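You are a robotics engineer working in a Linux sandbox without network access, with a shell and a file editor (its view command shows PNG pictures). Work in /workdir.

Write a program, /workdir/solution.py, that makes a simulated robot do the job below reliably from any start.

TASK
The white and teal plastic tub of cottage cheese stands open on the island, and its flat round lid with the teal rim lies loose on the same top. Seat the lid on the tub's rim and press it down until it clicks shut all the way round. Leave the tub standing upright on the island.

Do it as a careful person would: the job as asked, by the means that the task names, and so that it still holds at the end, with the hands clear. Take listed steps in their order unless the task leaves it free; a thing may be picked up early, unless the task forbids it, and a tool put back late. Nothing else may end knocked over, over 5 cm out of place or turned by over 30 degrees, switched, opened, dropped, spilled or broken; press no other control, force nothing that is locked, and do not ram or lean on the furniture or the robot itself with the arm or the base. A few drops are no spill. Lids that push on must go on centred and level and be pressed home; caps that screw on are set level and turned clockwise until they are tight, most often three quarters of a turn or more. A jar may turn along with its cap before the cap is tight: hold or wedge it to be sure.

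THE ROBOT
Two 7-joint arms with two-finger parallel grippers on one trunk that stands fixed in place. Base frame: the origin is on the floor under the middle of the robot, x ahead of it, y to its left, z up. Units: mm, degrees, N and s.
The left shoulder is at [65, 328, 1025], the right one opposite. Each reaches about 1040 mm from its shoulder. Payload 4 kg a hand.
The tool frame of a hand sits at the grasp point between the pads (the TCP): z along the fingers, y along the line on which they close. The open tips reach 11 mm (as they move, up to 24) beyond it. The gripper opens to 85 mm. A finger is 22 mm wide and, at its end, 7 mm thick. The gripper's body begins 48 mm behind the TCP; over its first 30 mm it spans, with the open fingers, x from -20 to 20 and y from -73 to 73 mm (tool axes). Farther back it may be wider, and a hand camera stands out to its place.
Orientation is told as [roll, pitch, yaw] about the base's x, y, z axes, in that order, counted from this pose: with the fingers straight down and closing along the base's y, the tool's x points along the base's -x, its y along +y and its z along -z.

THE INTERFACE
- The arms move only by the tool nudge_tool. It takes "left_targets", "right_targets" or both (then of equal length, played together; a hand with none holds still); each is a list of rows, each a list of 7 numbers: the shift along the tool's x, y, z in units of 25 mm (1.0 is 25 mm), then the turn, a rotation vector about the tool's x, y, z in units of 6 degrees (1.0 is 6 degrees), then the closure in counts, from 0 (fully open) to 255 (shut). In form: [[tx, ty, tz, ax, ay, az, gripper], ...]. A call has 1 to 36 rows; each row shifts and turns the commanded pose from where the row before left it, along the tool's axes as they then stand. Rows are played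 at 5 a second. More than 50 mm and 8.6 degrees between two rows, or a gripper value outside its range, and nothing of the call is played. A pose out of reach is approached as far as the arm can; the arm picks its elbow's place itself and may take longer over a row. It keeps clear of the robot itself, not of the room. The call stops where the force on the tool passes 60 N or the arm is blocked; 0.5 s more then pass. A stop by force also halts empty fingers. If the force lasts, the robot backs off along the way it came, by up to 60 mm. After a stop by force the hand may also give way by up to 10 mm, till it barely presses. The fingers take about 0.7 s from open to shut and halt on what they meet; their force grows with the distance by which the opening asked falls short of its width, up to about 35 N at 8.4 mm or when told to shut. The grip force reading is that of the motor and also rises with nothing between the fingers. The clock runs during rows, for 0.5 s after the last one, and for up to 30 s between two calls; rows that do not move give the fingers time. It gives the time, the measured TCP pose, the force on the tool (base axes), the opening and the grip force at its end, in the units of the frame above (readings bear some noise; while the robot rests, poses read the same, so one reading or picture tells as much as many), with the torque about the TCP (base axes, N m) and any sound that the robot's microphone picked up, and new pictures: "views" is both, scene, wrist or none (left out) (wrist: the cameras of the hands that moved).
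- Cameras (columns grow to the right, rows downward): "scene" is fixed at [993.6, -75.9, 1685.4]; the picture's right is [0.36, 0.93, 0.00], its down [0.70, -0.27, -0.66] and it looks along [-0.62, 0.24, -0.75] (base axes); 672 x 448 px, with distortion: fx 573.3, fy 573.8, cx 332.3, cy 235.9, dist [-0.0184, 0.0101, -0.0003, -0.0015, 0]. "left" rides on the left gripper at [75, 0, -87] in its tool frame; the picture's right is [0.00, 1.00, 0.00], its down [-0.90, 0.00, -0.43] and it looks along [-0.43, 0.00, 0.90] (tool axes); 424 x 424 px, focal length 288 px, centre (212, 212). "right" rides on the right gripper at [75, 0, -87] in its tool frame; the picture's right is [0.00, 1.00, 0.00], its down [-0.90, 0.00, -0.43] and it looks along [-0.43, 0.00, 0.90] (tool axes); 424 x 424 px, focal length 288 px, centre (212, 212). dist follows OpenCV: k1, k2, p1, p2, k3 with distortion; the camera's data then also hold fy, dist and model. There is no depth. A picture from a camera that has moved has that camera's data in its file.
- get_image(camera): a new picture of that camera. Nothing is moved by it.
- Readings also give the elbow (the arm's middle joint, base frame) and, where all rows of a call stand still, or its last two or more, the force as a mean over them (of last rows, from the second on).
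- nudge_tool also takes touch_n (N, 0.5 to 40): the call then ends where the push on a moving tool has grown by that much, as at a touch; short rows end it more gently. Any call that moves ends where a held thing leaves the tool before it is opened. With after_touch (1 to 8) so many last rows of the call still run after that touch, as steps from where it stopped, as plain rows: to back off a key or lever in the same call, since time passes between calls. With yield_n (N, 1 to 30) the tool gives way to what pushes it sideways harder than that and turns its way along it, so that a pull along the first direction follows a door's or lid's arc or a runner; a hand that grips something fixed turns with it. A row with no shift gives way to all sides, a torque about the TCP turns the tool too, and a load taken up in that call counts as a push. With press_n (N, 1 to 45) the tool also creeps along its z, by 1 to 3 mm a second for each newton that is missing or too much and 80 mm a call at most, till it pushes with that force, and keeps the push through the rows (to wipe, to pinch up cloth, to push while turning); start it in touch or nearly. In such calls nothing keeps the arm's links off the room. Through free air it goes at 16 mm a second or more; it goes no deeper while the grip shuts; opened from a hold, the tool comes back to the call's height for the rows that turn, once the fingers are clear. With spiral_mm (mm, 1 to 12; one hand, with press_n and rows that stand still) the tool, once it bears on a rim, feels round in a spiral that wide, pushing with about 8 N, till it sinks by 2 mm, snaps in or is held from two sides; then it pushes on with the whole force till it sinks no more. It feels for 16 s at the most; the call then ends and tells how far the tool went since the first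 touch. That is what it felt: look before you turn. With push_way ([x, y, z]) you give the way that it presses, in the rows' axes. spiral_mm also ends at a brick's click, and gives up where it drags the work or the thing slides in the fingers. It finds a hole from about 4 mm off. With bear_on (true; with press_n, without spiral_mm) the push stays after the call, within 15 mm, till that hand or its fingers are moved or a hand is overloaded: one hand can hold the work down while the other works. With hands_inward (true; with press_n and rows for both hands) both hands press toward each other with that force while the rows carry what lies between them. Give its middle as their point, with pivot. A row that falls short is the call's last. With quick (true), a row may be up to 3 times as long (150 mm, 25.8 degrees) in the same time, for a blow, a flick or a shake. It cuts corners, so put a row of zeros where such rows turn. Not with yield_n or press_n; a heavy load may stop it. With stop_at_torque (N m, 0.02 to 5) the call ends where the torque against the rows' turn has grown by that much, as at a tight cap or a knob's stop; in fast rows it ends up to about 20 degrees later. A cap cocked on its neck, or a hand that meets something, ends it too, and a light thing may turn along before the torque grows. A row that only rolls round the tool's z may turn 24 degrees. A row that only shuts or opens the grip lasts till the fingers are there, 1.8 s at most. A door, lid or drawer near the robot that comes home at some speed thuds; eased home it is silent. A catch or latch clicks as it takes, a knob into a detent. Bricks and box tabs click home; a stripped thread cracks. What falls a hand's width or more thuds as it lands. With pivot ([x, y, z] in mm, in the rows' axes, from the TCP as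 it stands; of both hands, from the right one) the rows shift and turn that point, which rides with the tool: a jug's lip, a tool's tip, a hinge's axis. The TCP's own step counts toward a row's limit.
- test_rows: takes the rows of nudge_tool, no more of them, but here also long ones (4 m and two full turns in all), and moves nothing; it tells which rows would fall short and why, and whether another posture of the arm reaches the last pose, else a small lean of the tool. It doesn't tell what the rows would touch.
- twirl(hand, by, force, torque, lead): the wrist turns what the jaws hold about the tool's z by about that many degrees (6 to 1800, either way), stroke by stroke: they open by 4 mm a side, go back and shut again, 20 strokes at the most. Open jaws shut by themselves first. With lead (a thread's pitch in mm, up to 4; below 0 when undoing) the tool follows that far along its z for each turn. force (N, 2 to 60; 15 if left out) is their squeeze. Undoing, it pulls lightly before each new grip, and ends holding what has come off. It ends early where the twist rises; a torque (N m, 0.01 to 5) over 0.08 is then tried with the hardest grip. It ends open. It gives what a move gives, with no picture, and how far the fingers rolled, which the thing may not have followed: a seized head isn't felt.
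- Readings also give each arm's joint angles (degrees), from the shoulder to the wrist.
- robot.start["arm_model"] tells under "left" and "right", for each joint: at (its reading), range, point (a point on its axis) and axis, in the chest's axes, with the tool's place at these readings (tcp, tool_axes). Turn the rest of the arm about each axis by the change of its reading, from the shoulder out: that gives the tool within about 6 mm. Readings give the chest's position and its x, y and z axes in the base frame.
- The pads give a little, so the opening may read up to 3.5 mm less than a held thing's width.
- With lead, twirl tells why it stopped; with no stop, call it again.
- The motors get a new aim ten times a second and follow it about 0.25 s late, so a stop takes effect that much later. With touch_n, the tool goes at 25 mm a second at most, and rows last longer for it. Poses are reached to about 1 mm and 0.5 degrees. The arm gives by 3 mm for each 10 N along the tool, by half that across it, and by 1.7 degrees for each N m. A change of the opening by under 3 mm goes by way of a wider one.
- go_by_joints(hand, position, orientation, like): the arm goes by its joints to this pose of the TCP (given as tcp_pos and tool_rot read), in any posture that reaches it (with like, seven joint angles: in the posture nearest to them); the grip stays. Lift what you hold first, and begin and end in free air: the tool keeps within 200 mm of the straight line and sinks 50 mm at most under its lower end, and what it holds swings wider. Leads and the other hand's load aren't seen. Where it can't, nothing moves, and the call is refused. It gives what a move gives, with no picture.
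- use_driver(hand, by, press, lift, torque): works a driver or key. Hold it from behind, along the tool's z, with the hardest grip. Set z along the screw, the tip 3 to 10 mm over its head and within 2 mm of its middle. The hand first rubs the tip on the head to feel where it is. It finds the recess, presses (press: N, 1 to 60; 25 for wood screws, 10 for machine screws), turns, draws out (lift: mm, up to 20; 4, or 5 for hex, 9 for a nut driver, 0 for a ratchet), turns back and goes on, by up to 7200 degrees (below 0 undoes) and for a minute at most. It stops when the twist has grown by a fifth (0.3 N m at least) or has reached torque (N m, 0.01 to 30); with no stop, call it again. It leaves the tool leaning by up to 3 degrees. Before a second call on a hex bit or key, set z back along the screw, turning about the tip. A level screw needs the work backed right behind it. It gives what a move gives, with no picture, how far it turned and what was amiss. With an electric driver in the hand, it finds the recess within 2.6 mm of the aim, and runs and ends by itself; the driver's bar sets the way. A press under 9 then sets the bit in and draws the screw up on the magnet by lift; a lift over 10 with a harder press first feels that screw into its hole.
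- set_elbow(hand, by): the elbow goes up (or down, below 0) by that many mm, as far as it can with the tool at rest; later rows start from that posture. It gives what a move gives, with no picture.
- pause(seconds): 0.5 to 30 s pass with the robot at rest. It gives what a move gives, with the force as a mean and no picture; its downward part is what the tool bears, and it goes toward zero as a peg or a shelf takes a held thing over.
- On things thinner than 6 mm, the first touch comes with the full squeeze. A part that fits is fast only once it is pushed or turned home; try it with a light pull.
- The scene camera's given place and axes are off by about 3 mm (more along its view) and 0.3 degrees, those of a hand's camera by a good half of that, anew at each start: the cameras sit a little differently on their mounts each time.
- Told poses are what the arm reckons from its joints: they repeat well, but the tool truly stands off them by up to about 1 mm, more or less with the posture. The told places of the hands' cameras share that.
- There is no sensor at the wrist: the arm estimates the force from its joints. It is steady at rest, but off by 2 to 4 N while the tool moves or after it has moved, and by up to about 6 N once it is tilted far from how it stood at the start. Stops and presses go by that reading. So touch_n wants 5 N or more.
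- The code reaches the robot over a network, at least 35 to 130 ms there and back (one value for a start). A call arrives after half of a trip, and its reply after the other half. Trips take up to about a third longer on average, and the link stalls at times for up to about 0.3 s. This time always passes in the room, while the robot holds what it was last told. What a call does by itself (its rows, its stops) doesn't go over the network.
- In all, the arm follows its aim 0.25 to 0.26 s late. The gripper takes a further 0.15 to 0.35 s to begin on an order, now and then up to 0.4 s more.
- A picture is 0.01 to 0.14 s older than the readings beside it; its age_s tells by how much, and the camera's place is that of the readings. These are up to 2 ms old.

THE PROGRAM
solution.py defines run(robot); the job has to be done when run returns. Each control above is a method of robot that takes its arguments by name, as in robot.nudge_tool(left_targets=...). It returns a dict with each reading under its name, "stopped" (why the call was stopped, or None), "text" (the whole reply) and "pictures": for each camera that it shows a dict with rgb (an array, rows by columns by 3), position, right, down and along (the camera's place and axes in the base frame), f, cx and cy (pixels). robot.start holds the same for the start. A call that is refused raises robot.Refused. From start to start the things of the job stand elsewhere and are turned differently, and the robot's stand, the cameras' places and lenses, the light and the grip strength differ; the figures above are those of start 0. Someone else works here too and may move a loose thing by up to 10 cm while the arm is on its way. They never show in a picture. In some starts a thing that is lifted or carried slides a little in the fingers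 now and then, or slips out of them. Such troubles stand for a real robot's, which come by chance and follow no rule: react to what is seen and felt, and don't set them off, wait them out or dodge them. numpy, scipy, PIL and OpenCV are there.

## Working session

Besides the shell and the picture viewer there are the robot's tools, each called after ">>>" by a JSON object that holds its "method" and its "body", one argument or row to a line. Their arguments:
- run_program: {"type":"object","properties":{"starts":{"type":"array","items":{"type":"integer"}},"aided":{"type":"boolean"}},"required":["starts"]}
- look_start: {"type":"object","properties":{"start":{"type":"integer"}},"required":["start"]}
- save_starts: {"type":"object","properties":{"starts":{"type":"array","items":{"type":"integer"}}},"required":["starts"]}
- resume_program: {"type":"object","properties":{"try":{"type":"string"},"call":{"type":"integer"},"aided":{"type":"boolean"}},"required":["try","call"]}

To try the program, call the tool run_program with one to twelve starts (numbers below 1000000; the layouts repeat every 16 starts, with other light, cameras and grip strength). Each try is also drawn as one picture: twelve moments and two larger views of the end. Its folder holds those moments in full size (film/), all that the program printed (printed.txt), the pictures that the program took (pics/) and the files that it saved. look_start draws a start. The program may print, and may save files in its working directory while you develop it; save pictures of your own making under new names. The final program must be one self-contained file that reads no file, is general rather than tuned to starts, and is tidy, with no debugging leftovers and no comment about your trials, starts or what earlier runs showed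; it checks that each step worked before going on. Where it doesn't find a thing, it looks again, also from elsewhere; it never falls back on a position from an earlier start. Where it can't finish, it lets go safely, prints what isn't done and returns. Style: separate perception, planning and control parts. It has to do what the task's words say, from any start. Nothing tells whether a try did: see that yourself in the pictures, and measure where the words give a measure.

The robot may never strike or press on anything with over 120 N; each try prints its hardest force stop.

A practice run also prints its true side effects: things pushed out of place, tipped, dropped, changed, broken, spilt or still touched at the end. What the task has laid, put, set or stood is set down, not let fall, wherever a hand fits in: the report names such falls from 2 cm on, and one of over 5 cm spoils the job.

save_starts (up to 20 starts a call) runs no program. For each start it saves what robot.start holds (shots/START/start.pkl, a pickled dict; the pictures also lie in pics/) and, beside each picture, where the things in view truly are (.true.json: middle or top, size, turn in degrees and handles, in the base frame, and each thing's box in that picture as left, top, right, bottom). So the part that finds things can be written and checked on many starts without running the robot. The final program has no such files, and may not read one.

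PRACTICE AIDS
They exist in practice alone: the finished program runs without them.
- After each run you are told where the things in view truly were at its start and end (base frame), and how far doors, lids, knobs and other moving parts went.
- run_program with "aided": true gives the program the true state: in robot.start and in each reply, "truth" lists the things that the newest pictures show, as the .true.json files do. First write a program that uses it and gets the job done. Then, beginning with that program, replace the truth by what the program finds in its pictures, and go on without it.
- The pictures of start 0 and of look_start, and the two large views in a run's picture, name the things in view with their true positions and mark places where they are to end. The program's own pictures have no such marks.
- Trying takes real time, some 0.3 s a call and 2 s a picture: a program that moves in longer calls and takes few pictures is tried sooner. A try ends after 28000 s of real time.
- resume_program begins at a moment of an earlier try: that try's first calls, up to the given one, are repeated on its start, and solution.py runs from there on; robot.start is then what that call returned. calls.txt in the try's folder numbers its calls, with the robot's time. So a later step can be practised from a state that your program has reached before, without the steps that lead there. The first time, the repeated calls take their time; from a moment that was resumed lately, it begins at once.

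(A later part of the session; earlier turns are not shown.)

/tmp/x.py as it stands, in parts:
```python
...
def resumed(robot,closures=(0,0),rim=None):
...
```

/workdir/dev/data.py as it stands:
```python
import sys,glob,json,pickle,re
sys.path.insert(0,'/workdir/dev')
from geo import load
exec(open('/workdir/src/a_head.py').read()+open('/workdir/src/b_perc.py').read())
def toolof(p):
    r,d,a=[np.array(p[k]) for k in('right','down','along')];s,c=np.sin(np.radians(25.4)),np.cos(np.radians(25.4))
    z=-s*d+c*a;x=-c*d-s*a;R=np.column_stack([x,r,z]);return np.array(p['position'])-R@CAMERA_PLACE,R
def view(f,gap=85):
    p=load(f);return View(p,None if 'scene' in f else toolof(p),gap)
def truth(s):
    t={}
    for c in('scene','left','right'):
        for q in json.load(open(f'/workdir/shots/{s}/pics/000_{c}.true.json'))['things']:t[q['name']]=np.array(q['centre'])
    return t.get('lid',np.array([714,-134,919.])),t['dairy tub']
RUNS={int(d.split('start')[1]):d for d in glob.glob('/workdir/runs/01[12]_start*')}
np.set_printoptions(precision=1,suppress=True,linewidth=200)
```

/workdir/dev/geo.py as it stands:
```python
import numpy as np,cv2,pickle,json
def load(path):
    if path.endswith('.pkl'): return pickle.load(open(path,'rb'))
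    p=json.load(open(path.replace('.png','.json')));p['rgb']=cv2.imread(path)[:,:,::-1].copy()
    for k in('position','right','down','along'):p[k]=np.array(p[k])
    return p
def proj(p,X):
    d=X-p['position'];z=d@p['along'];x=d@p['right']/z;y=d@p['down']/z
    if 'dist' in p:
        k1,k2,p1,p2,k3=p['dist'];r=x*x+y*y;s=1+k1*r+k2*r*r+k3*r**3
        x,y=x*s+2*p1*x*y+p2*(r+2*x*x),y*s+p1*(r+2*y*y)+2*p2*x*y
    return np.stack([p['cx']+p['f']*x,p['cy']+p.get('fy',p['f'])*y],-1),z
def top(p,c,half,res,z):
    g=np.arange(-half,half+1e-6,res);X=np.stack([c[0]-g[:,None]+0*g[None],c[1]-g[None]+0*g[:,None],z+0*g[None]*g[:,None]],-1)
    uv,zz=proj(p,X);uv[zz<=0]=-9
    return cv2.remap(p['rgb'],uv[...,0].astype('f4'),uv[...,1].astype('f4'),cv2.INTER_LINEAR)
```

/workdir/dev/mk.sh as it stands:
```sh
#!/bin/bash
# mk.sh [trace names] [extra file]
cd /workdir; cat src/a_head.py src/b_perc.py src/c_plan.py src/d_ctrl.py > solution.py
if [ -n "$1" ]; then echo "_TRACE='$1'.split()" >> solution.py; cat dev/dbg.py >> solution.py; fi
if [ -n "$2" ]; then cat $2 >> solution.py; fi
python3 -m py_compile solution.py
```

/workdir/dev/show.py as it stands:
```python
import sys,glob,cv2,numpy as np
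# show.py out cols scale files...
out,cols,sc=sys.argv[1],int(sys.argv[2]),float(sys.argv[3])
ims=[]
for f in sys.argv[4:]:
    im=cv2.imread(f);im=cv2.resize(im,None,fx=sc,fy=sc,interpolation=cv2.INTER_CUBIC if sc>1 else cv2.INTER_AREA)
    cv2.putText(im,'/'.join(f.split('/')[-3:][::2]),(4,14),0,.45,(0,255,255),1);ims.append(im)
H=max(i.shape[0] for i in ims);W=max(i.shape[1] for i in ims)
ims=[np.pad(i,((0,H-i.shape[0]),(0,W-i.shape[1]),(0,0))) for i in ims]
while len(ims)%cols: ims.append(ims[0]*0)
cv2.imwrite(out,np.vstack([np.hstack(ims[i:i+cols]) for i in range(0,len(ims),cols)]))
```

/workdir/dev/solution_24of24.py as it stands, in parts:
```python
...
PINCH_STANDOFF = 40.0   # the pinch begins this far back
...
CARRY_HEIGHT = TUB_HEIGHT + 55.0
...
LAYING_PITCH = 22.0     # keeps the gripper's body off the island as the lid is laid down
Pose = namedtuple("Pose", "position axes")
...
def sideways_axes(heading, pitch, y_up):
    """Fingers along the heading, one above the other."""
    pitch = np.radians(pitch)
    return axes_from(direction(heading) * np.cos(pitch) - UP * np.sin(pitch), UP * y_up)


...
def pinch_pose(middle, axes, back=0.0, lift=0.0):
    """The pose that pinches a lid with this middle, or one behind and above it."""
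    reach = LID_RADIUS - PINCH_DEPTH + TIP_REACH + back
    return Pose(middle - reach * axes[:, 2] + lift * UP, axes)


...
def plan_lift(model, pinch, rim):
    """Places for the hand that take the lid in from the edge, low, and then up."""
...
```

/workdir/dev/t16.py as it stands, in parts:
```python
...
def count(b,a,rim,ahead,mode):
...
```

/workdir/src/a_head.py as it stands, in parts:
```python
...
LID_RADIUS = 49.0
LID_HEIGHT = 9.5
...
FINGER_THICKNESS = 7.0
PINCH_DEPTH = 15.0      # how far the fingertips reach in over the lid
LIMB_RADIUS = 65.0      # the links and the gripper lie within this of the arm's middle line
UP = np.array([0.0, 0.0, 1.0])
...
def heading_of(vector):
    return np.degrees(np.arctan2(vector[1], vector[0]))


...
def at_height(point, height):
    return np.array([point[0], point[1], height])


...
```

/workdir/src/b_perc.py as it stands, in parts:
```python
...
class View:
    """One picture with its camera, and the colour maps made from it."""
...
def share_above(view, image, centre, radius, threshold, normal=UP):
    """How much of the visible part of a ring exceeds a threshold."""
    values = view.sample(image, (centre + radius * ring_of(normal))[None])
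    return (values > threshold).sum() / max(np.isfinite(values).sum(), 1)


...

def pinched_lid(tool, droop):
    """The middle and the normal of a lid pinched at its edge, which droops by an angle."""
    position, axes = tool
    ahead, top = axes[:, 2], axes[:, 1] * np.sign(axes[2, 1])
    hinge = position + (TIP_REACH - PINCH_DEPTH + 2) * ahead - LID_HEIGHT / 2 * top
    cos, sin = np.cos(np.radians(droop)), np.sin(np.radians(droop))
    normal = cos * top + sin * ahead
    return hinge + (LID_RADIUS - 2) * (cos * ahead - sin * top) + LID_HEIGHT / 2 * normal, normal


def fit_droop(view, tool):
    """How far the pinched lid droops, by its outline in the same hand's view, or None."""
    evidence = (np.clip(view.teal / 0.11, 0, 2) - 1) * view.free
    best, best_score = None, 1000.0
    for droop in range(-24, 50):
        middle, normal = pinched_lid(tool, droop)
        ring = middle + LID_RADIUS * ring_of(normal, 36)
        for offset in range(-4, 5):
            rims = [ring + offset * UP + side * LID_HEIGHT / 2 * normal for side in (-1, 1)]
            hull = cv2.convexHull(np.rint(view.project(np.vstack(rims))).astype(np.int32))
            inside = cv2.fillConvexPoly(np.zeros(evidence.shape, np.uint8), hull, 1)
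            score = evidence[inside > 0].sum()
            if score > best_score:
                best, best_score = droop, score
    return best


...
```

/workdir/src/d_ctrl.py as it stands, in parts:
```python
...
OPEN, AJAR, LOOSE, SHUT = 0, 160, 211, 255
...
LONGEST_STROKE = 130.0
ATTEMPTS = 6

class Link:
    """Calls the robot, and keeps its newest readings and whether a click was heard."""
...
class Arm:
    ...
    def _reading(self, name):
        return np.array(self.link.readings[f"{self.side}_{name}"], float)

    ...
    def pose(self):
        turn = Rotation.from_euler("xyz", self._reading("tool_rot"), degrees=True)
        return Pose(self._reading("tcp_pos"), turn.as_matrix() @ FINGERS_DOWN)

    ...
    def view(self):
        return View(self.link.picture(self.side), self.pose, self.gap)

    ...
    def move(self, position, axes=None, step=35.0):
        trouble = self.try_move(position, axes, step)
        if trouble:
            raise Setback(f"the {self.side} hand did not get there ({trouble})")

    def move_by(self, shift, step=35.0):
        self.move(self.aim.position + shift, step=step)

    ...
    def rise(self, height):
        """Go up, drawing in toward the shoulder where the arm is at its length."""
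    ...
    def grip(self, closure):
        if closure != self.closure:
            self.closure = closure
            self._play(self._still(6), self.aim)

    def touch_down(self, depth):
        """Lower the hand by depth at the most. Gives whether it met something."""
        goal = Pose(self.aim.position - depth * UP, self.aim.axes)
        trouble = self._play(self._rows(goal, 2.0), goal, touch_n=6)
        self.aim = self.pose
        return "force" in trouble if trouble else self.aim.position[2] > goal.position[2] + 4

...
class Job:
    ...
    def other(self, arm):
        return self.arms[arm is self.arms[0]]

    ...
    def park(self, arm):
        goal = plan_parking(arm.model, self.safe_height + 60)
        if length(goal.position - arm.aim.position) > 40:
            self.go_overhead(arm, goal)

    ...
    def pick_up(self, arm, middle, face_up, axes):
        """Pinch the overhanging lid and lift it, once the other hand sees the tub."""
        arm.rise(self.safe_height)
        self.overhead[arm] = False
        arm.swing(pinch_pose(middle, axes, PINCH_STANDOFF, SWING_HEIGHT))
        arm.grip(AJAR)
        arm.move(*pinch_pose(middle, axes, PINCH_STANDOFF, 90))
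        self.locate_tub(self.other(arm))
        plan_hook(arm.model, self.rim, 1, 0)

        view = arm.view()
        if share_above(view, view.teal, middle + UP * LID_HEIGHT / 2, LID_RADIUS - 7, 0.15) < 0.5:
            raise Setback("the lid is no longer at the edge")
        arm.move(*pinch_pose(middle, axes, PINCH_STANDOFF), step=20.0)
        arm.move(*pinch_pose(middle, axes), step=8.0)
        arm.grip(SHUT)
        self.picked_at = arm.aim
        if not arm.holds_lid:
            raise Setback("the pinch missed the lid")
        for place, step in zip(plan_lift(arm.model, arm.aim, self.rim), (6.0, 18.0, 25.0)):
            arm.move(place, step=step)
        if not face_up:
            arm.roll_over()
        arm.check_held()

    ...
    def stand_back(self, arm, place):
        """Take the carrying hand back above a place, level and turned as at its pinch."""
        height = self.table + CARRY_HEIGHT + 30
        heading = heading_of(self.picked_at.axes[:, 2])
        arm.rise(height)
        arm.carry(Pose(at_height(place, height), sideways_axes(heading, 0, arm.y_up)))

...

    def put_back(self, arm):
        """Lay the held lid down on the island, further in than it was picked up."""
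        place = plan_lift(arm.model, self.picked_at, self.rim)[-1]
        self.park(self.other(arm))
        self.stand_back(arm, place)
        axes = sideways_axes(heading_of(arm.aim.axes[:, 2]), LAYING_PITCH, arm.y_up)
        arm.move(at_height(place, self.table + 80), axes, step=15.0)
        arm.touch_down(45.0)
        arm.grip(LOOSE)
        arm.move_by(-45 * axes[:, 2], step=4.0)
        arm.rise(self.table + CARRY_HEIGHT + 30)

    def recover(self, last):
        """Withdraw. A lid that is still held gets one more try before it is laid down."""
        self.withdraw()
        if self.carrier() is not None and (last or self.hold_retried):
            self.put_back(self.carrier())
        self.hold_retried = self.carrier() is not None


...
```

```bash
cd /workdir; for d in 042_start7 042_start10 042_start2 043_start2 044_start2; do echo "--- $d"; cut -c1-170 runs/$d/printed.txt | tail -22; done; for d in runs/0[23]*_*; do if grep -q "def put_back" $d/solution.py; then n=$(grep -c Setback $d/printed.txt); [ $n -gt 0 ] && echo $d $(grep -h "Setback\|Not done\|shut all" $d/printed.txt | cut -c1-60 | tr '\n' '|'); fi; done
```

```text
--- 042_start7
MODE 7 sag 217
18 choose_pinch ('right', 67, [667.0, -182.0, 917.0], 45, 1) tub[737, 262, 969]t0 lid[714, -134, 919]t0
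88 pick_up None tub[737, 262, 969]t0 lid[736, -112, 1066]t21
   heard thud 90.0 {}
   INJECT sag 0.0 tub[737, 262, 969]t0 lid[693, -152, 919]t180
Setback: the lid has slipped out of the fingers.
115 choose_pinch ('right', 37, [668.0, -178.0, 917.0], 45, 1) tub[737, 262, 969]t0 lid[693, -152, 919]t180
173 pick_up None tub[737, 262, 969]t0 lid[680, -121, 1082]t3
Setback: the held lid cannot be seen.
Setback: the held lid cannot be seen.
Setback: the held lid cannot be seen.
   heard thud, thud 184.3 {}
Not done: the lid is not shut on the tub.
--- 042_start10
MODE 10 left
19 choose_pinch ('left', 166, [605.0, -118.0, 918.0], 31, 1) tub[452, 398, 969]t0 lid[679, -99, 919]t0
86 pick_up None tub[452, 398, 969]t0 lid[697, -66, 1082]t2
   reach 89.5 left  row 11 (row 11: joint 4 at its end (1 is at the shoulder); short by 21.0 mm and 4.0 degrees)
Setback: the left hand did not get there (left hand out of reach, approached as far as the arm can: row 11 (row 11: joint 4 at its end (1 is at the shoulder); short by 21
   reach 91.5 left  row 1 (row 1: joint 4 at its end (1 is at the shoulder); short by 11.0 mm and 2.0 degrees)
Setback: the left hand did not get there (left hand out of reach, approached as far as the arm can: row 1 (row 1: joint 4 at its end (1 is at the shoulder); short by 11.0
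   reach 92.5 left  row 1 (row 1: joint 4 at its end (1 is at the shoulder); short by 22.0 mm and 4.0 degrees)
Setback: the left hand did not get there (left hand out of reach, approached as far as the arm can: row 1 (row 1: joint 4 at its end (1 is at the shoulder); short by 22.0
   reach 93.6 left  row 1 (row 1: joint 4 at its end (1 is at the shoulder); short by 21.0 mm and 4.0 degrees)
Setback: the left hand did not get there (left hand out of reach, approached as far as the arm can: row 1 (row 1: joint 4 at its end (1 is at the shoulder); short by 21.0
   reach 95.0 left  row 4 (row 4: the arm would meet the other arm; short by 18.0 mm and 3.0 degrees)
Not done: the lid is not shut on the tub.
--- 042_start2
MODE 2 over 20 -10
18 choose_pinch ('right', 78, [624.0, -137.0, 918.0], 45, 1) tub[479, 175, 969]t0 lid[643, -63, 919]t0
83 pick_up None tub[479, 175, 969]t0 lid[697, -66, 1082]t2
   INJECT drop tub[480, 174, 969]t0 lid[506, 191, 1024]t11
!! 95.1 hook_on the lid has slipped out of the fingers tub[480, 174, 969]t0 lid[506, 191, 1024]t11
Setback: the lid has slipped out of the fingers.
128 nudge_to_middle None tub[478, 173, 969]t0 lid[535, 202, 961]t73
!! 132.3 press_shut the lid does not lie on the tub tub[478, 173, 969]t0 lid[535, 202, 961]t73
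Setback: the lid does not lie on the tub.
Setback: the lid is nowhere to be seen.
Setback: the lid is nowhere to be seen.
Not done: the lid is not shut on the tub.
--- 043_start2
112.6 nudge l {} [453.2, 186.0, 1161.8] [-0.1, 0.1, 0.3]  ([506.0, 191.0, 1024.0], 11, [1008.0, 1041.0]) ([480.0, 174.0], 0) 
112.6 get_i l {} [453.2, 186.0, 1161.8] [-0.1, 0.1, 0.3]  ([506.0, 191.0, 1024.0], 11, [1008.0, 1041.0]) ([480.0, 174.0], 0) 
113 lid_on_tub [25.2 13.5  4.9] tub[480, 174, 969]t0 lid[506, 191, 1024]t11
115.5 nudge l {} [453.1, 185.9, 1161.8] [-0.4, 0.1, 0.5]  ([506.0, 191.0, 1024.0], 11, [1008.0, 1041.0]) ([480.0, 174.0], 0) 
117.2 nudge l {} [511.5, 187.0, 1078.3] [0.8, -0.7, 0.0]  ([506.0, 191.0, 1024.0], 11, [1008.0, 1041.0]) ([480.0, 174.0], 0) 
117.2 get_i l {} [511.5, 187.0, 1078.3] [0.8, -0.7, 0.0]  ([506.0, 191.0, 1024.0], 11, [1008.0, 1041.0]) ([480.0, 174.0], 0) 
[ 0.2 -0.1 -1. ] [ 0.9 -0.3  0.3] [-0.9 -0.5 -0. ]
118.6 nudge l {} [566.0, 224.0, 1078.0] [-1.4, -0.7, -0.3]  ([506.0, 191.0, 1024.0], 11, [1008.0, 1041.0]) ([480.0, 174.0], 0) 
119.4 nudge l {} [565.5, 223.4, 1053.8] [0.1, -0.1, -0.3]  ([506.0, 191.0, 1024.0], 11, [1008.0, 1041.0]) ([480.0, 174.0], 0) 
120.5 nudge l {} [566.5, 223.4, 1034.9] [0.0, 0.2, 0.5]  ([506.0, 191.0, 1024.0], 11, [1008.0, 1041.0]) ([480.0, 174.0], 0) 
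121.3 nudge l {} [566.4, 223.4, 1035.0] [0.0, 0.5, 0.4]  ([506.0, 191.0, 1024.0], 11, [1008.0, 1041.0]) ([480.0, 174.0], 0) 
122.5 nudge l {} [561.2, 221.7, 1035.1] [1.2, 0.7, -0.2]  ([506.0, 191.0, 1024.0], 11, [1008.0, 1041.0]) ([480.0, 174.0], 0) 
123.6 nudge l {} [557.4, 218.7, 1035.5] [1.8, 1.3, -0.1]  ([506.0, 191.0, 1024.0], 11, [1008.0, 1041.0]) ([480.0, 174.0], 0) 
124.8 nudge l {} [552.6, 216.2, 1035.4] [0.8, 1.2, 0.2]  ([501.0, 191.0, 1026.0], 15, [1005.0, 1047.0]) ([480.0, 174.0], 0) 
125.9 nudge l {} [548.6, 214.4, 1035.3] [1.2, 0.8, 1.1]  ([498.0, 191.0, 1029.0], 19, [1003.0, 1055.0]) ([480.0, 174.0], 0) 
127.0 nudge l {} [544.3, 211.3, 1035.6] [1.1, 0.9, 0.2]  ([496.0, 190.0, 1034.0], 29, [997.0, 1070.0]) ([480.0, 174.0], 0) 
128.2 nudge l {} [539.7, 208.8, 1035.5] [1.4, 1.4, -0.1]  ([496.0, 190.0, 1040.0], 39, [994.0, 1086.0]) ([480.0, 174.0], 0) 
129.3 nudge l {} [535.4, 207.2, 1035.2] [1.3, 1.4, 0.0]  ([518.0, 197.0, 978.0], 94, [914.0, 1043.0]) ([480.0, 174.0], 0) 
130.5 nudge l {} [531.3, 204.9, 1035.9] [2.7, 1.6, 1.8]  ([515.0, 194.0, 979.0], 93, [915.0, 1043.0]) ([476.0, 172.0], 0) 
--- 044_start2
113 lid_on_tub [25.  13.3  4.9] tub[480, 174, 969]t0 lid[506, 191, 1024]t11
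127 nudge_to_middle None tub[480, 174, 969]t0 lid[480, 173, 1023]t0
132 lid_on_tub [-0.9 -3.6  4.9] tub[480, 174, 969]t0 lid[480, 173, 1023]t0
   heard snap 140.5 {'press_n': 24.0}
146 lid_on_tub [-0.7 -3.3  4.9] tub[480, 173, 969]t0 lid[480, 173, 1022]t0
runs/027_start8 Setback: the fingertips did not meet the lid on the tub.|Setback: the fingertips did not meet the lid on the tub.|Setback: the fingertips did not meet the lid on the tub.|Setback: the fingertips did not meet the lid on the tub.|Setback: the fingertips did not meet the lid on the tub.|Setback: the fingertips did not meet the lid on the tub.|Not done: the lid clicked, but could not be confirmed shut a|
runs/035_start0 Setback: the lid has slipped out of the fingers.|The lid is shut all round and the tub stands on the island.|
runs/035_start1 Setback: the lid has slipped out of the fingers.|The lid is shut all round and the tub stands on the island.|
runs/035_start11 Setback: the lid has slipped out of the fingers.|The lid is shut all round and the tub stands on the island.|
runs/035_start2 Setback: the lid has slipped out of the fingers.|The lid is shut all round and the tub stands on the island.|
runs/035_start3 Setback: the lid has slipped out of the fingers.|Setback: the lid did not click.|Setback: the fingertips did not meet the lid on the tub.|Setback: the fingertips cannot get at the lid.|Setback: the fingertips cannot get at the lid.|Setback: the fingertips cannot get at the lid.|Not done: the lid is not shut on the tub.|
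runs/035_start4 Setback: the lid has slipped out of the fingers.|Setback: go_by_joints was refused: it found no way there; no|Setback: the lid does not lie on the tub.|The lid is shut all round and the tub stands on the island.|
runs/035_start6 Setback: the lid is no longer at the edge.|The lid is shut all round and the tub stands on the island.|
runs/035_start7 Setback: the lid has slipped out of the fingers.|Setback: the right hand did not get there (stopped in row 12|The lid is shut all round and the tub stands on the island.|
runs/035_start8 Setback: found no edge where a hand can pinch the lid.|Setback: found no edge where a hand can pinch the lid.|Setback: found no edge where a hand can pinch the lid.|Setback: found no edge where a hand can pinch the lid.|Setback: found no edge where a hand can pinch the lid.|Setback: found no edge where a hand can pinch the lid.|Not done: the lid is not shut on the tub.|
runs/035_start9 Setback: injected.|Setback: injected.|Setback: injected.|Setback: injected.|Setback: injected.|Setback: injected.|Not done: the lid is not shut on the tub.|
```

```bash
cd /workdir; cat > dev/x17.py <<'EOF'
def run(robot):
    job=resumed(robot,(SHUT,OPEN),[545,59,1023.]);arm=job.arms[0]
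    axes=sideways_axes(heading_of(arm.aim.axes[:,2]),0,1)
    job.picked_at=pinch_pose(np.array([626.2,-147.9,918.5]),axes)
    def rep(tag):
        r=robot.get_image(camera='right');q=[q for q in r['truth'] if q['name']=='lid']
        print(tag,job.link.readings['t'],arm.pose.position,arm.gap,arm._reading('wrist_force'),q and (q[0]['centre'],q[0]['tilt'],q[0]['foot_top_z']))
    rep('start')
    position=job.picked_at.position+8*axes[:,2]
    job.stand_back(arm,position);rep('back')
    arm.move(position+90*UP,step=20.);rep('90')
    for h in(60,45,30,15,0):
        arm.move(position+h*UP,step=4.);rep(h)
    arm.grip(AJAR);rep('open')
    arm.move_by(-45*axes[:,2],step=6.);rep('out')
    arm.move_by(90*UP);rep('up')
EOF
cat dev/resume.py dev/x17.py > /tmp/x.py; dev/mk.sh "put_back" /tmp/x.py
```

```text
(no output)
```

>>> {"method": "resume_program", "body": {
  "try": "061_start557427",
  "call": 49,
  "aided": true
}}

```text
start 557427: the program ran to its end; ended at 107 s after 21 calls; force stops 0; side effects: none; picture: runs/063_start557427/film.png
truly, at the start (base frame, mm): dairy tub middle [545.0, 59.0, 969.0], turned -99.0 degrees; lid middle [679.0, -99.0, 919.0], turned -45.0 degrees
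truly, at the end (base frame, mm): dairy tub middle [545.0, 59.0, 969.0], turned -99.0 degrees; lid middle [637.0, -138.0, 919.0], turned -41.0 degrees
truly, parts that move: island cupboard right door turns from 0 (shut) to 95 (open) degrees: 0 at the start, 0 to 0 on the way, 0 at the end
start 88.2 [ 656.5 -117.5 1107.7] 9.6 [ 2.1 -2.7  1.4] ([693.0, -83.0, 1077.0], 41, [1039.0, 1116.0])
back 89.7 [ 590.2 -182.5 1108. ] 9.6 [ 2.8 -3.   2. ] ([627.0, -148.0, 1078.0], 41, [1040.0, 1116.0])
90 91.5 [ 590.8 -182.5 1008.2] 9.6 [ 0.6 -4.2  2. ] ([627.0, -148.0, 978.0], 41, [940.0, 1016.0])
60 93.8 [ 590.8 -183.5  979.6] 10.0 [ 0.2 -4.8  3.2] ([627.0, -149.0, 949.0], 41, [911.0, 988.0])
45 95.3 [ 590.9 -183.9  964.6] 10.4 [-0.5 -5.7  5.5] ([631.0, -144.0, 942.0], 29, [912.0, 972.0])
30 96.9 [ 591.3 -182.9  946.7] 10.4 [ 0.8 -4.3  2.4] ([635.0, -140.0, 933.0], 17, [913.0, 954.0])
15 98.4 [ 591.5 -183.2  931.9] 9.6 [ 0.9 -2.8  2.1] ([637.0, -139.0, 926.0], 8, [913.0, 938.0])
0 100.0 [ 590.8 -183.1  918.5] 9.6 [-0.1 -4.4  6. ] ([637.0, -138.0, 919.0], 0, [914.0, 923.0])
open 102.7 [ 590.8 -183.1  918.5] 31.1 [ 1.3 -2.5  1.8] ([637.0, -138.0, 919.0], 0, [914.0, 923.0])
out 105.0 [ 558.9 -215.2  917.7] 31.1 [ 2.8 -3.   0.8] ([637.0, -138.0, 919.0], 0, [914.0, 923.0])
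up 106.4 [ 558.8 -213.8 1007.1] 31.1 [ 0.7 -2.6  1.2] ([637.0, -138.0, 919.0], 0, [914.0, 923.0])
```

```bash
cd /workdir; cat > dev/x18.py <<'EOF'
def run(robot):
    job=resumed(robot,(AJAR,OPEN),[545,59,1023.]);arm=job.arms[0]
    axes=sideways_axes(heading_of(arm.aim.axes[:,2]),0,1)
    middle=np.array([626.2,-147.9,918.5])
    def rep(tag):
        r=robot.get_image(camera='right');q=[q for q in r['truth'] if q['name']=='lid']
        print(tag,job.link.readings['t'],arm.pose.position,arm.gap,arm._reading('wrist_force'),q and (q[0]['centre'],q[0]['tilt'],q[0]['foot_top_z'],(np.array(q[0]['centre'])-arm.pose.position)@arm.pose.axes))
    rep('start')
    arm.move(*pinch_pose(middle, axes, PINCH_STANDOFF), step=20.0);rep('low')
    arm.move(*pinch_pose(middle, axes), step=8.0);rep('in')
    arm.grip(SHUT);rep('shut')
    for place, step in zip(plan_lift(arm.model, arm.aim, job.rim), (6.0, 18.0, 25.0)):
        arm.move(place, step=step);rep('lift')
EOF
cat dev/resume.py dev/x18.py > /tmp/x.py; dev/mk.sh "put_back" /tmp/x.py
```

```text
(no output)
```

>>> {"method": "resume_program", "body": {
  "try": "061_start557427",
  "call": 39,
  "aided": true
}}

```text
start 557427: the program ran to its end; ended at 86 s after 13 calls; force stops 0; side effects: yoghurt tub/cap is still touched; picture: runs/064_start557427/film.png
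truly, at the start (base frame, mm): dairy tub middle [545.0, 59.0, 969.0], turned -99.0 degrees; lid middle [679.0, -99.0, 919.0], turned -45.0 degrees
truly, at the end (base frame, mm): dairy tub middle [545.0, 59.0, 969.0], turned -99.0 degrees; lid middle [702.0, -76.0, 1069.0], turned -46.0 degrees
truly, parts that move: island cupboard right door turns from 0 (shut) to 95 (open) degrees: 0 at the start, 0 to 0 on the way, 0 at the end
start 75.1 [ 557.2 -215.7 1007.5] 31.4 [-0.1 -4.3  0.6] ([632.0, -146.0, 919.0], 0, [914.0, 924.0], array([ -3.7, -88.7, 102. ]))
low 76.8 [ 557.  -217.1  918.1] 31.4 [ 1.  -4.5  0.6] ([632.0, -146.0, 919.0], 0, [914.0, 924.0], array([ -2.6,   0.5, 103.3]))
in 78.5 [ 585.2 -188.3  918.3] 31.4 [ 1.3 -4.3  0.6] ([632.0, -146.0, 919.0], 0, [914.0, 924.0], array([-3.1,  0.6, 63. ]))
shut 81.0 [ 585.1 -188.6  918.3] 9.6 [ 1.6 -4.3  1.1] ([632.0, -146.0, 919.0], 1, [914.0, 924.0], array([-2.9,  0.6, 63.3]))
lift 82.3 [ 584.6 -188.8  933.3] 9.6 [ 0.5 -4.2  0.5] ([632.0, -146.0, 934.0], 0, [929.0, 939.0], array([-3. ,  0.6, 63.8]))
lift 84.5 [ 656.  -117.3  988.4] 10.4 [ 0.5 -4.   0.3] ([702.0, -75.0, 974.0], 18, [954.0, 995.0], array([ -2.6, -14.5,  62.4]))
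lift 86.0 [ 655.8 -118.3 1083.2] 10.4 [ 0.7 -4.3  1.7] ([702.0, -76.0, 1069.0], 18, [1048.0, 1090.0], array([ -2.6, -14.2,  62.6]))
```

```bash
cd /workdir; cat > dev/x19.py <<'EOF'
def run(robot):
    job=resumed(robot,(AJAR,OPEN),[0,600,1023.]);arm=job.arms[0]
    axes=sideways_axes(heading_of(arm.aim.axes[:,2]),0,1)
    def lid():
        r=robot.get_image(camera='right');return [q for q in r['truth'] if q['name']=='lid'][0]
    for depth in (10,15,20,12,17,22,10,15,20):
        middle=np.array(lid()['centre'],float);middle[2]=918.6
        aim=middle+(depth-PINCH_DEPTH)*axes[:,2]
        arm.move(*pinch_pose(aim, axes, PINCH_STANDOFF), step=20.0)
        arm.move(*pinch_pose(aim, axes), step=8.0)
        arm.grip(SHUT);at=arm.aim;out=[]
        for place, step in zip(plan_lift(arm.model, arm.aim, job.rim), (6.0, 18.0, 25.0)):
            arm.move(place, step=step);q=lid();out.append(q['tilt'])
        arm.move_by(-100*axes[:,2],step=25.);out.append(lid()['tilt'])
        q=lid();print(depth,out,arm.gap,arm._reading('grip_force'),(np.array(q['centre'])-arm.pose.position)@arm.pose.axes,job.link.readings['t'])
        arm.move(at.position+75*UP,step=20.);arm.move(at.position,step=5.);arm.grip(AJAR);arm.move_by(-40*axes[:,2],step=8.)
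EOF
cat dev/resume.py dev/x19.py > /tmp/x.py; dev/mk.sh "put_back" /tmp/x.py; for d in 053_start900084 049_start1046 053_start617506 061_start445921 052_start96713; do echo $d; sed -n 20,44p runs/$d/calls.txt | awk '{printf "%s:%s ", $1, substr($4,1,3)}'; echo; done
```

```text
053_start900084
20:nud 21:get 22:nud 23:go_ 24:nud 25:nud 26:nud 27:get 28:get 29:nud 30:nud 31:nud 32:nud 33:nud 34:nud 35:get 36:nud 37:nud 38:get 39:get 40:nud 41:get 42:get 43:nud 44:nud 
049_start1046
20:nud 21:get 22:nud 23:nud 24:nud 25:get 26:nud 27:nud 28:nud 29:nud 30:nud 31:nud 32:get 33:nud 34:go_ 35:nud 36:nud 37:nud 38:get 39:get 40:nud 41:nud 42:nud 43:nud 44:nud 
053_start617506
20:nud 21:get 22:nud 23:nud 24:nud 25:get 26:nud 27:nud 28:nud 29:nud 30:nud 31:nud 32:get 33:nud 34:go_ 35:nud 36:nud 37:nud 38:get 39:get 40:nud 41:nud 42:nud 43:nud 44:nud 
061_start445921
20:nud 21:get 22:nud 23:nud 24:nud 25:get 26:nud 27:nud 28:nud 29:nud 30:nud 31:nud 32:get 33:nud 34:go_ 35:nud 36:nud 37:nud 38:get 39:get 40:nud 41:nud 42:nud 43:nud 44:nud 
052_start96713
20:nud 21:get 22:nud 23:nud 24:nud 25:get 26:nud 27:nud 28:nud 29:nud 30:nud 31:nud 32:get 33:nud 34:go_ 35:nud 36:nud 37:nud 38:get 39:get 40:nud 41:nud 42:nud 43:nud 44:nud 
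```

>>> {"method": "resume_program", "body": {
  "try": "061_start557427",
  "call": 39,
  "aided": true
}}

```text
start 557427: the program ran to its end; ended at 260 s after 153 calls; force stops 0; side effects: none; picture: runs/065_start557427/film.png
truly, at the start (base frame, mm): dairy tub middle [545.0, 59.0, 969.0], turned -99.0 degrees; lid middle [679.0, -99.0, 919.0], turned -45.0 degrees
truly, at the end (base frame, mm): dairy tub middle [545.0, 59.0, 969.0], turned -99.0 degrees; lid middle [631.0, -145.0, 919.0], turned -45.0 degrees; island cupboard right door middle [664.0, -157.0, 493.0], turned to 0.0 degrees (shut 0.0, open 95.0)
truly, parts that move: island cupboard right door turns from 0 (shut) to 95 (open) degrees: 0 at the start, 0 to 0 on the way, 0 at the end
10 [0, 0, 0, 0] 9.6 34.7 [ 0.2  0.2 62.9] 87.2
15 [1, 1, 2, 2] 9.2 35.0 [-0.4 -1.1 57. ] 107.7
20 [2, 2, 2, 2] 9.2 35.4 [-0.6 -0.7 52.8] 128.1
12 [1, 1, 1, 1] 9.2 34.4 [-0.1 -0.4 61. ] 148.7
17 [1, 13, 13, 13] 9.6 34.4 [ -1.2 -10.1  54.7] 169.2
22 [2, 2, 2, 3] 9.2 34.6 [-0.6 -2.5 51.1] 189.7
10 [1, 1, 1, 1] 9.6 35.0 [-0.4 -0.9 62.6] 209.9
15 [1, 4, 4, 4] 9.2 34.6 [-0.4 -2.7 58.1] 230.4
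20 [2, 2, 12, 13] 9.6 35.0 [-0.2 -9.4 52.7] 250.9
```

```bash
cd /workdir; cat > dev/t22.py <<'EOF'
from data import *
out=[]
for d in ('042_start7','045_start10'):
  for f in sorted(glob.glob(f'/workdir/runs/{d}/pics/*.png')):
    if 'scene' in f: continue
    p=load(f);t=toolof(p)
    if abs(t[1][2,1])>0.5: print(d,f[-14:],t[0],fit_droop(View(p,t,9.5),t))
EOF
cd dev; python3 t22.py; ls ../runs/042_start7/pics/*.png | tail -12; tail -32 ../runs/042_start7/calls.txt | tr '\n' ';'
```

```text
042_start7 /050_right.png [ 597.2 -250.5 1007.5] None
042_start7 /061_right.png [ 696.7 -151.5 1081.3] None
042_start7 /066_right.png [ 657.6 -190.8 1106.5] None
042_start7 /101_right.png [ 595.5 -248.5 1008.1] None
042_start7 /112_right.png [ 694.7 -149.5 1083.9] None
042_start7 /115_right.png [ 694.8 -149.8 1109.5] None
042_start7 /116_right.png [ 694.8 -149.6 1109.2] None
045_start10 s/037_left.png [ 528.5 -166.8 1008.1] None
045_start10 s/045_left.png [ 647.7  -93.2 1083.2] 3
045_start10 s/049_left.png [ 491.9  146.8 1165.4] 1
045_start10 s/063_left.png [ 538.9 -221.9 1106.5] None
../runs/042_start7/pics/068_scene.png
../runs/042_start7/pics/074_right.png
../runs/042_start7/pics/076_right.png
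../runs/042_start7/pics/077_scene.png
../runs/042_start7/pics/079_right.png
../runs/042_start7/pics/084_right.png
../runs/042_start7/pics/093_right.png
../runs/042_start7/pics/100_left.png
../runs/042_start7/pics/101_right.png
../runs/042_start7/pics/112_right.png
../runs/042_start7/pics/115_right.png
../runs/042_start7/pics/116_right.png
69 126.0 s nudge_tool;70 128.2 s nudge_tool;71 130.4 s nudge_tool;72 132.0 s nudge_tool;73 133.9 s nudge_tool;74 136.7 s nudge_tool;75 136.8 s get_image;76 138.0 s nudge_tool;77 146.3 s go_by_joints;78 148.9 s nudge_tool;79 150.5 s nudge_tool;80 153.1 s nudge_tool;81 153.2 s get_image;82 153.3 s get_image;83 155.1 s nudge_tool;84 156.9 s nudge_tool;85 159.3 s nudge_tool;86 160.5 s nudge_tool;87 163.2 s nudge_tool;88 164.8 s nudge_tool;89 169.1 s nudge_tool;90 172.7 s nudge_tool;91 172.8 s get_image;92 173.7 s nudge_tool;93 173.8 s get_image;94 174.0 s get_image;95 175.5 s nudge_tool;96 178.5 s nudge_tool;97 180.1 s nudge_tool;98 182.5 s nudge_tool;99 184.3 s nudge_tool;100 186.1 s nudge_tool;
```

```bash
cd /workdir; python3 dev/show.py dev/v.png 3 1 runs/042_start7/pics/{101,112,116}_right.png runs/045_start10/pics/{045,049,063}_left.png
```

```text
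(no output)
```

View /workdir/dev/v.png

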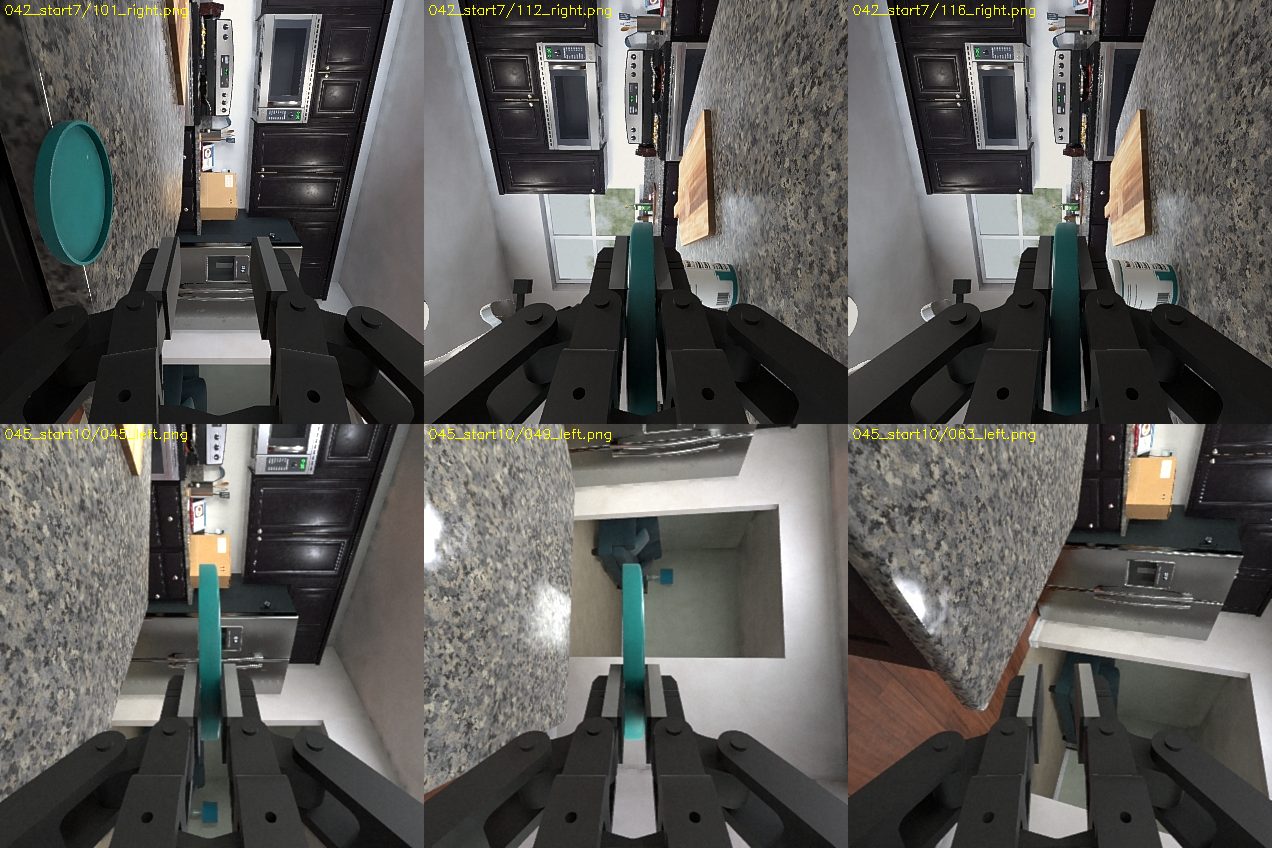

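```bash
cd /workdir; python3 - <<'EOF'
import re
def sub(path, old, new):
    s=open(path).read(); assert s.count(old)==1,(path,old,s.count(old)); open(path,'w').write(s.replace(old,new))
sub('src/a_head.py','PINCH_DEPTH = 15.0 ','PINCH_DEPTH = 17.0 ')
sub('src/b_perc.py','''def pinched_lid(tool, droop):''','''def lid_lies_at(view, middle):
    """Whether the lid's teal ring shows there in a slanting view, within the camera's error."""
    tops = (middle + (LID_HEIGHT / 2 + offset) * UP for offset in range(-6, 7, 2))
    return any(share_above(view, view.teal, top, LID_RADIUS - 7, 0.15) > 0.6 for top in tops)


def pinched_lid(tool, droop):''')
sub('src/b_perc.py','for offset in range(-4, 5):','for offset in range(-6, 7):')
sub('src/d_ctrl.py','''        view = arm.view()
        if share_above(view, view.teal, middle + UP * LID_HEIGHT / 2, LID_RADIUS - 7, 0.15) < 0.5:
''','''        if not lid_lies_at(arm.view(), middle):
''')
s=open('src/d_ctrl.py').read()
a=s.index('    def put_back(self, arm):');b=s.index('    def recover(self, last):')
s=s[:a]+'''    def lay_at_edge(self, arm):
        """Undo the pick-up: the island levels a drooping lid, and the fingers come off free."""
        position, axes = self.picked_at
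        place = position + 4 * axes[:, 2]
        self.stand_back(arm, place)
        arm.move(place + 80 * UP, step=20.0)
        arm.move(place, step=4.0)
        arm.grip(AJAR)
        arm.move_by(-PINCH_STANDOFF * axes[:, 2], step=8.0)

    def lay_on_top(self, arm):
        """Lay the lid well in on the island, and feel that it has left the fingers."""
        place = plan_lift(arm.model, self.picked_at, self.rim)[-1]
        self.stand_back(arm, place)
        axes = sideways_axes(heading_of(arm.aim.axes[:, 2]), LAYING_PITCH, arm.y_up)
        for _ in range(3):
            arm.move(at_height(place, self.table + 80), axes, step=15.0)
            arm.touch_down(75.0)
            arm.grip(LOOSE)
            arm.move_by(-60 * axes[:, 2], step=30.0)
            arm.grip(SHUT)
            if not arm.holds_lid:
                return

    def put_back(self, arm):
        """Lay the held lid down. One that has swung aside would fall off the edge."""
        self.park(self.other(arm))
        if fit_droop(arm.view(), arm.pose) is None:
            self.lay_on_top(arm)
        else:
            self.lay_at_edge(arm)
        arm.rise(self.table + CARRY_HEIGHT + 30)

'''+s[b:]
s=s.replace('ATTEMPTS = 6','ATTEMPTS = 8')
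open('src/d_ctrl.py','w').write(s)
EOF
cat > dev/x20.py <<'EOF'
def run(robot):
    job=resumed(robot,(SHUT,OPEN),RIM);arm=job.arms[0]
    axes=sideways_axes(heading_of(arm.aim.axes[:,2]),0,1)
    job.picked_at=Pose(np.array(AT),axes)
    c=Link.call
    def call(self,control,**a):
        r=c(self,control,**a)
        if control=='nudge_tool':
            q=[q for q in robot.get_image(camera='scene')['truth'] if q['name']=='lid']
            print(r['t'],arm.pose.position,arm.gap,arm._reading('wrist_force'),q and (q[0]['centre'],q[0]['tilt'],q[0]['foot_top_z']))
        return r
    Link.call=call
    getattr(job,WAY)(arm)
    print('held',arm.holds_lid)
EOF
(cat dev/resume.py dev/x20.py; echo "RIM=[737,262,1023.];AT=[626.,-221.,918.5];WAY='put_back'") > /tmp/x.py; dev/mk.sh "put_back lay_on_top lay_at_edge" /tmp/x.py
```

```text
(no output)
```

>>> {"method": "resume_program", "body": {
  "try": "042_start7",
  "call": 91,
  "aided": true
}}

```text
start 7: the program ran to its end; ended at 195 s after 19 calls; force stops 0; side effects: yoghurt tub/cap on the floor; yoghurt tub/cap was dropped, not set down; picture: runs/066_start7/film.png
truly, at the start (base frame, mm): dairy tub middle [737.0, 262.0, 969.0], turned -162.0 degrees
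truly, at the end (base frame, mm): dairy tub middle [737.0, 262.0, 969.0], turned -162.0 degrees
truly, parts that move: island cupboard right door turns from 0 (shut) to 95 (open) degrees: 0 at the start, 0 to 0 on the way, 0 at the end
174.4 [ 694.4 -149.5 1082.2] 0.0 [ 1.4 -2.1  2.8] []
175.7 [ 694.5 -149.8 1109. ] 0.0 [ 2.6 -1.9  0.8] []
176.8 [ 696.2 -151.  1108.8] 0.0 [ 1.8 -2.4  2.5] []
179.8 [ 696.3 -149.9  995. ] 0.0 [ 1.3 -2.3  2.8] []
186.8 [ 696.9 -150.1  940.2] 0.0 [ 1.2 -1.5  1.7] []
189.1 [ 697.5 -149.1  943.8] 14.0 [ 2.7 -2.1  6.6] []
190.4 [ 656.9 -189.9  962.8] 14.8 [ 2.  -0.9  1.3] []
192.7 [ 657.1 -189.8  962.6] 0.0 [ 1.7 -0.9  1.2] []
193 lay_on_top None tub[737, 262, 969]t0
194.4 [ 656.8 -190.6 1108. ] 0.0 [ 1.3 -2.5  0.3] []
194 put_back None tub[737, 262, 969]t0
held False
```

View /workdir/runs/066_start7/film.png

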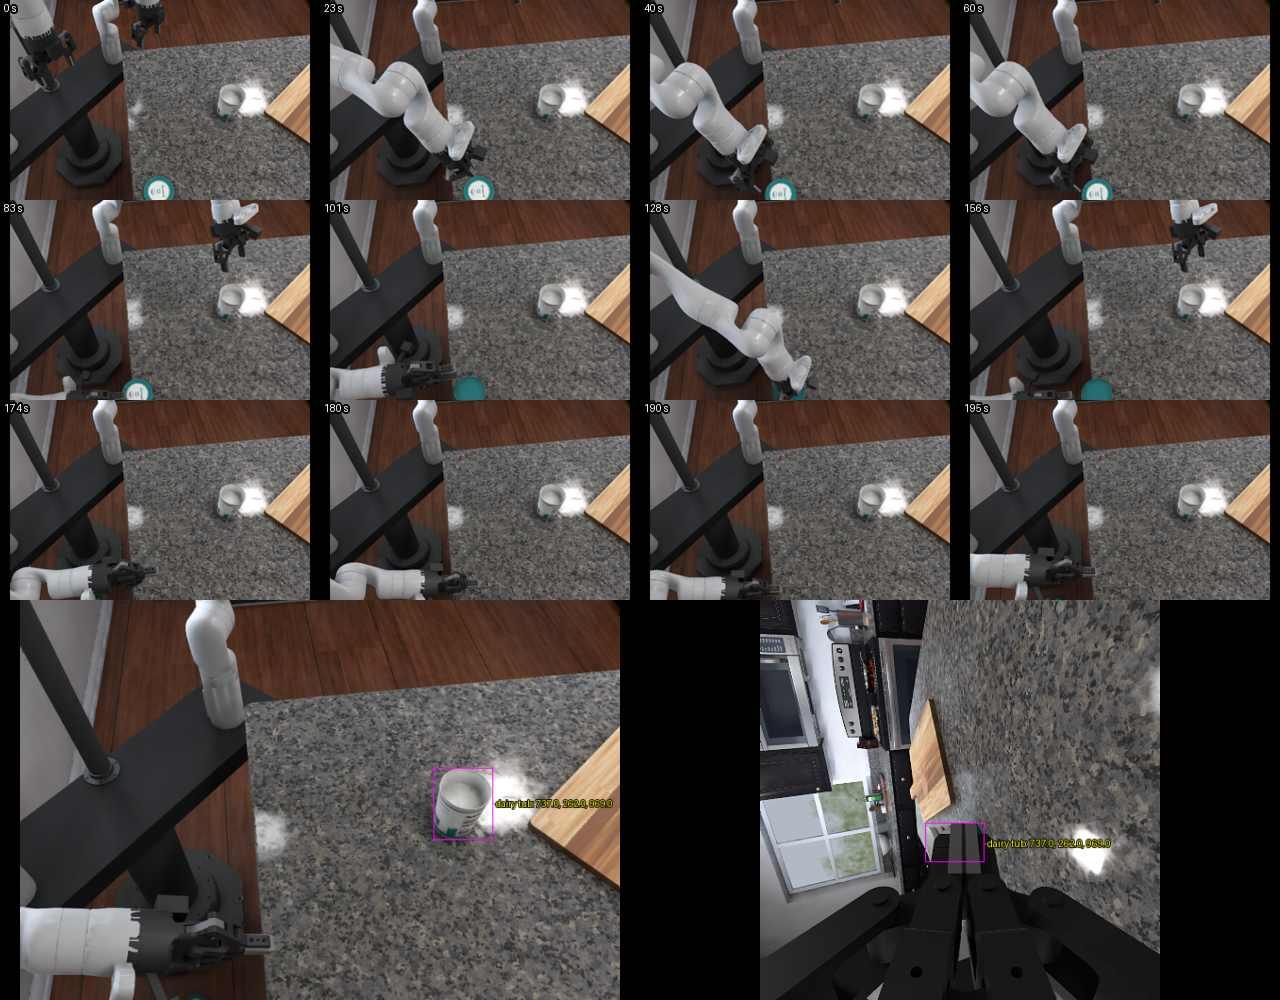

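```bash
cd /workdir; ls runs/066_start7/pics runs/066_start7/film; cat runs/066_start7/calls.txt | head -30
```

```text
runs/066_start7/film:
00_0s.png
01_23s.png
02_40s.png
03_60s.png
04_83s.png
05_101s.png
06_128s.png
07_156s.png
08_174s.png
09_180s.png
10_190s.png
11_195s.png

runs/066_start7/pics:
114_right.json
114_right.png
117_scene.json
117_scene.png
118_right.json
118_right.png
120_scene.json
120_scene.png
122_scene.json
122_scene.png
124_scene.json
124_scene.png
126_scene.json
126_scene.png
128_scene.json
128_scene.png
130_scene.json
130_scene.png
132_scene.json
132_scene.png
134_scene.json
134_scene.png
1 0.1 s get_image
2 0.2 s get_image
3 8.2 s go_by_joints
4 16.2 s go_by_joints
5 16.2 s get_image
6 18.4 s nudge_tool
7 18.5 s get_image
8 18.6 s get_image
9 20.1 s nudge_tool
10 20.2 s get_image
11 23.1 s nudge_tool
12 24.2 s nudge_tool
13 25.4 s nudge_tool
14 25.5 s get_image
15 29.4 s nudge_tool
16 31.6 s nudge_tool
17 34.6 s nudge_tool
18 36.2 s nudge_tool
19 37.4 s nudge_tool
20 40.0 s nudge_tool
21 40.0 s get_image
22 42.9 s nudge_tool
23 44.6 s nudge_tool
24 46.6 s nudge_tool
25 46.7 s get_image
26 50.5 s nudge_tool
27 52.7 s nudge_tool
28 54.3 s nudge_tool
29 55.9 s nudge_tool
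30 57.2 s nudge_tool
```

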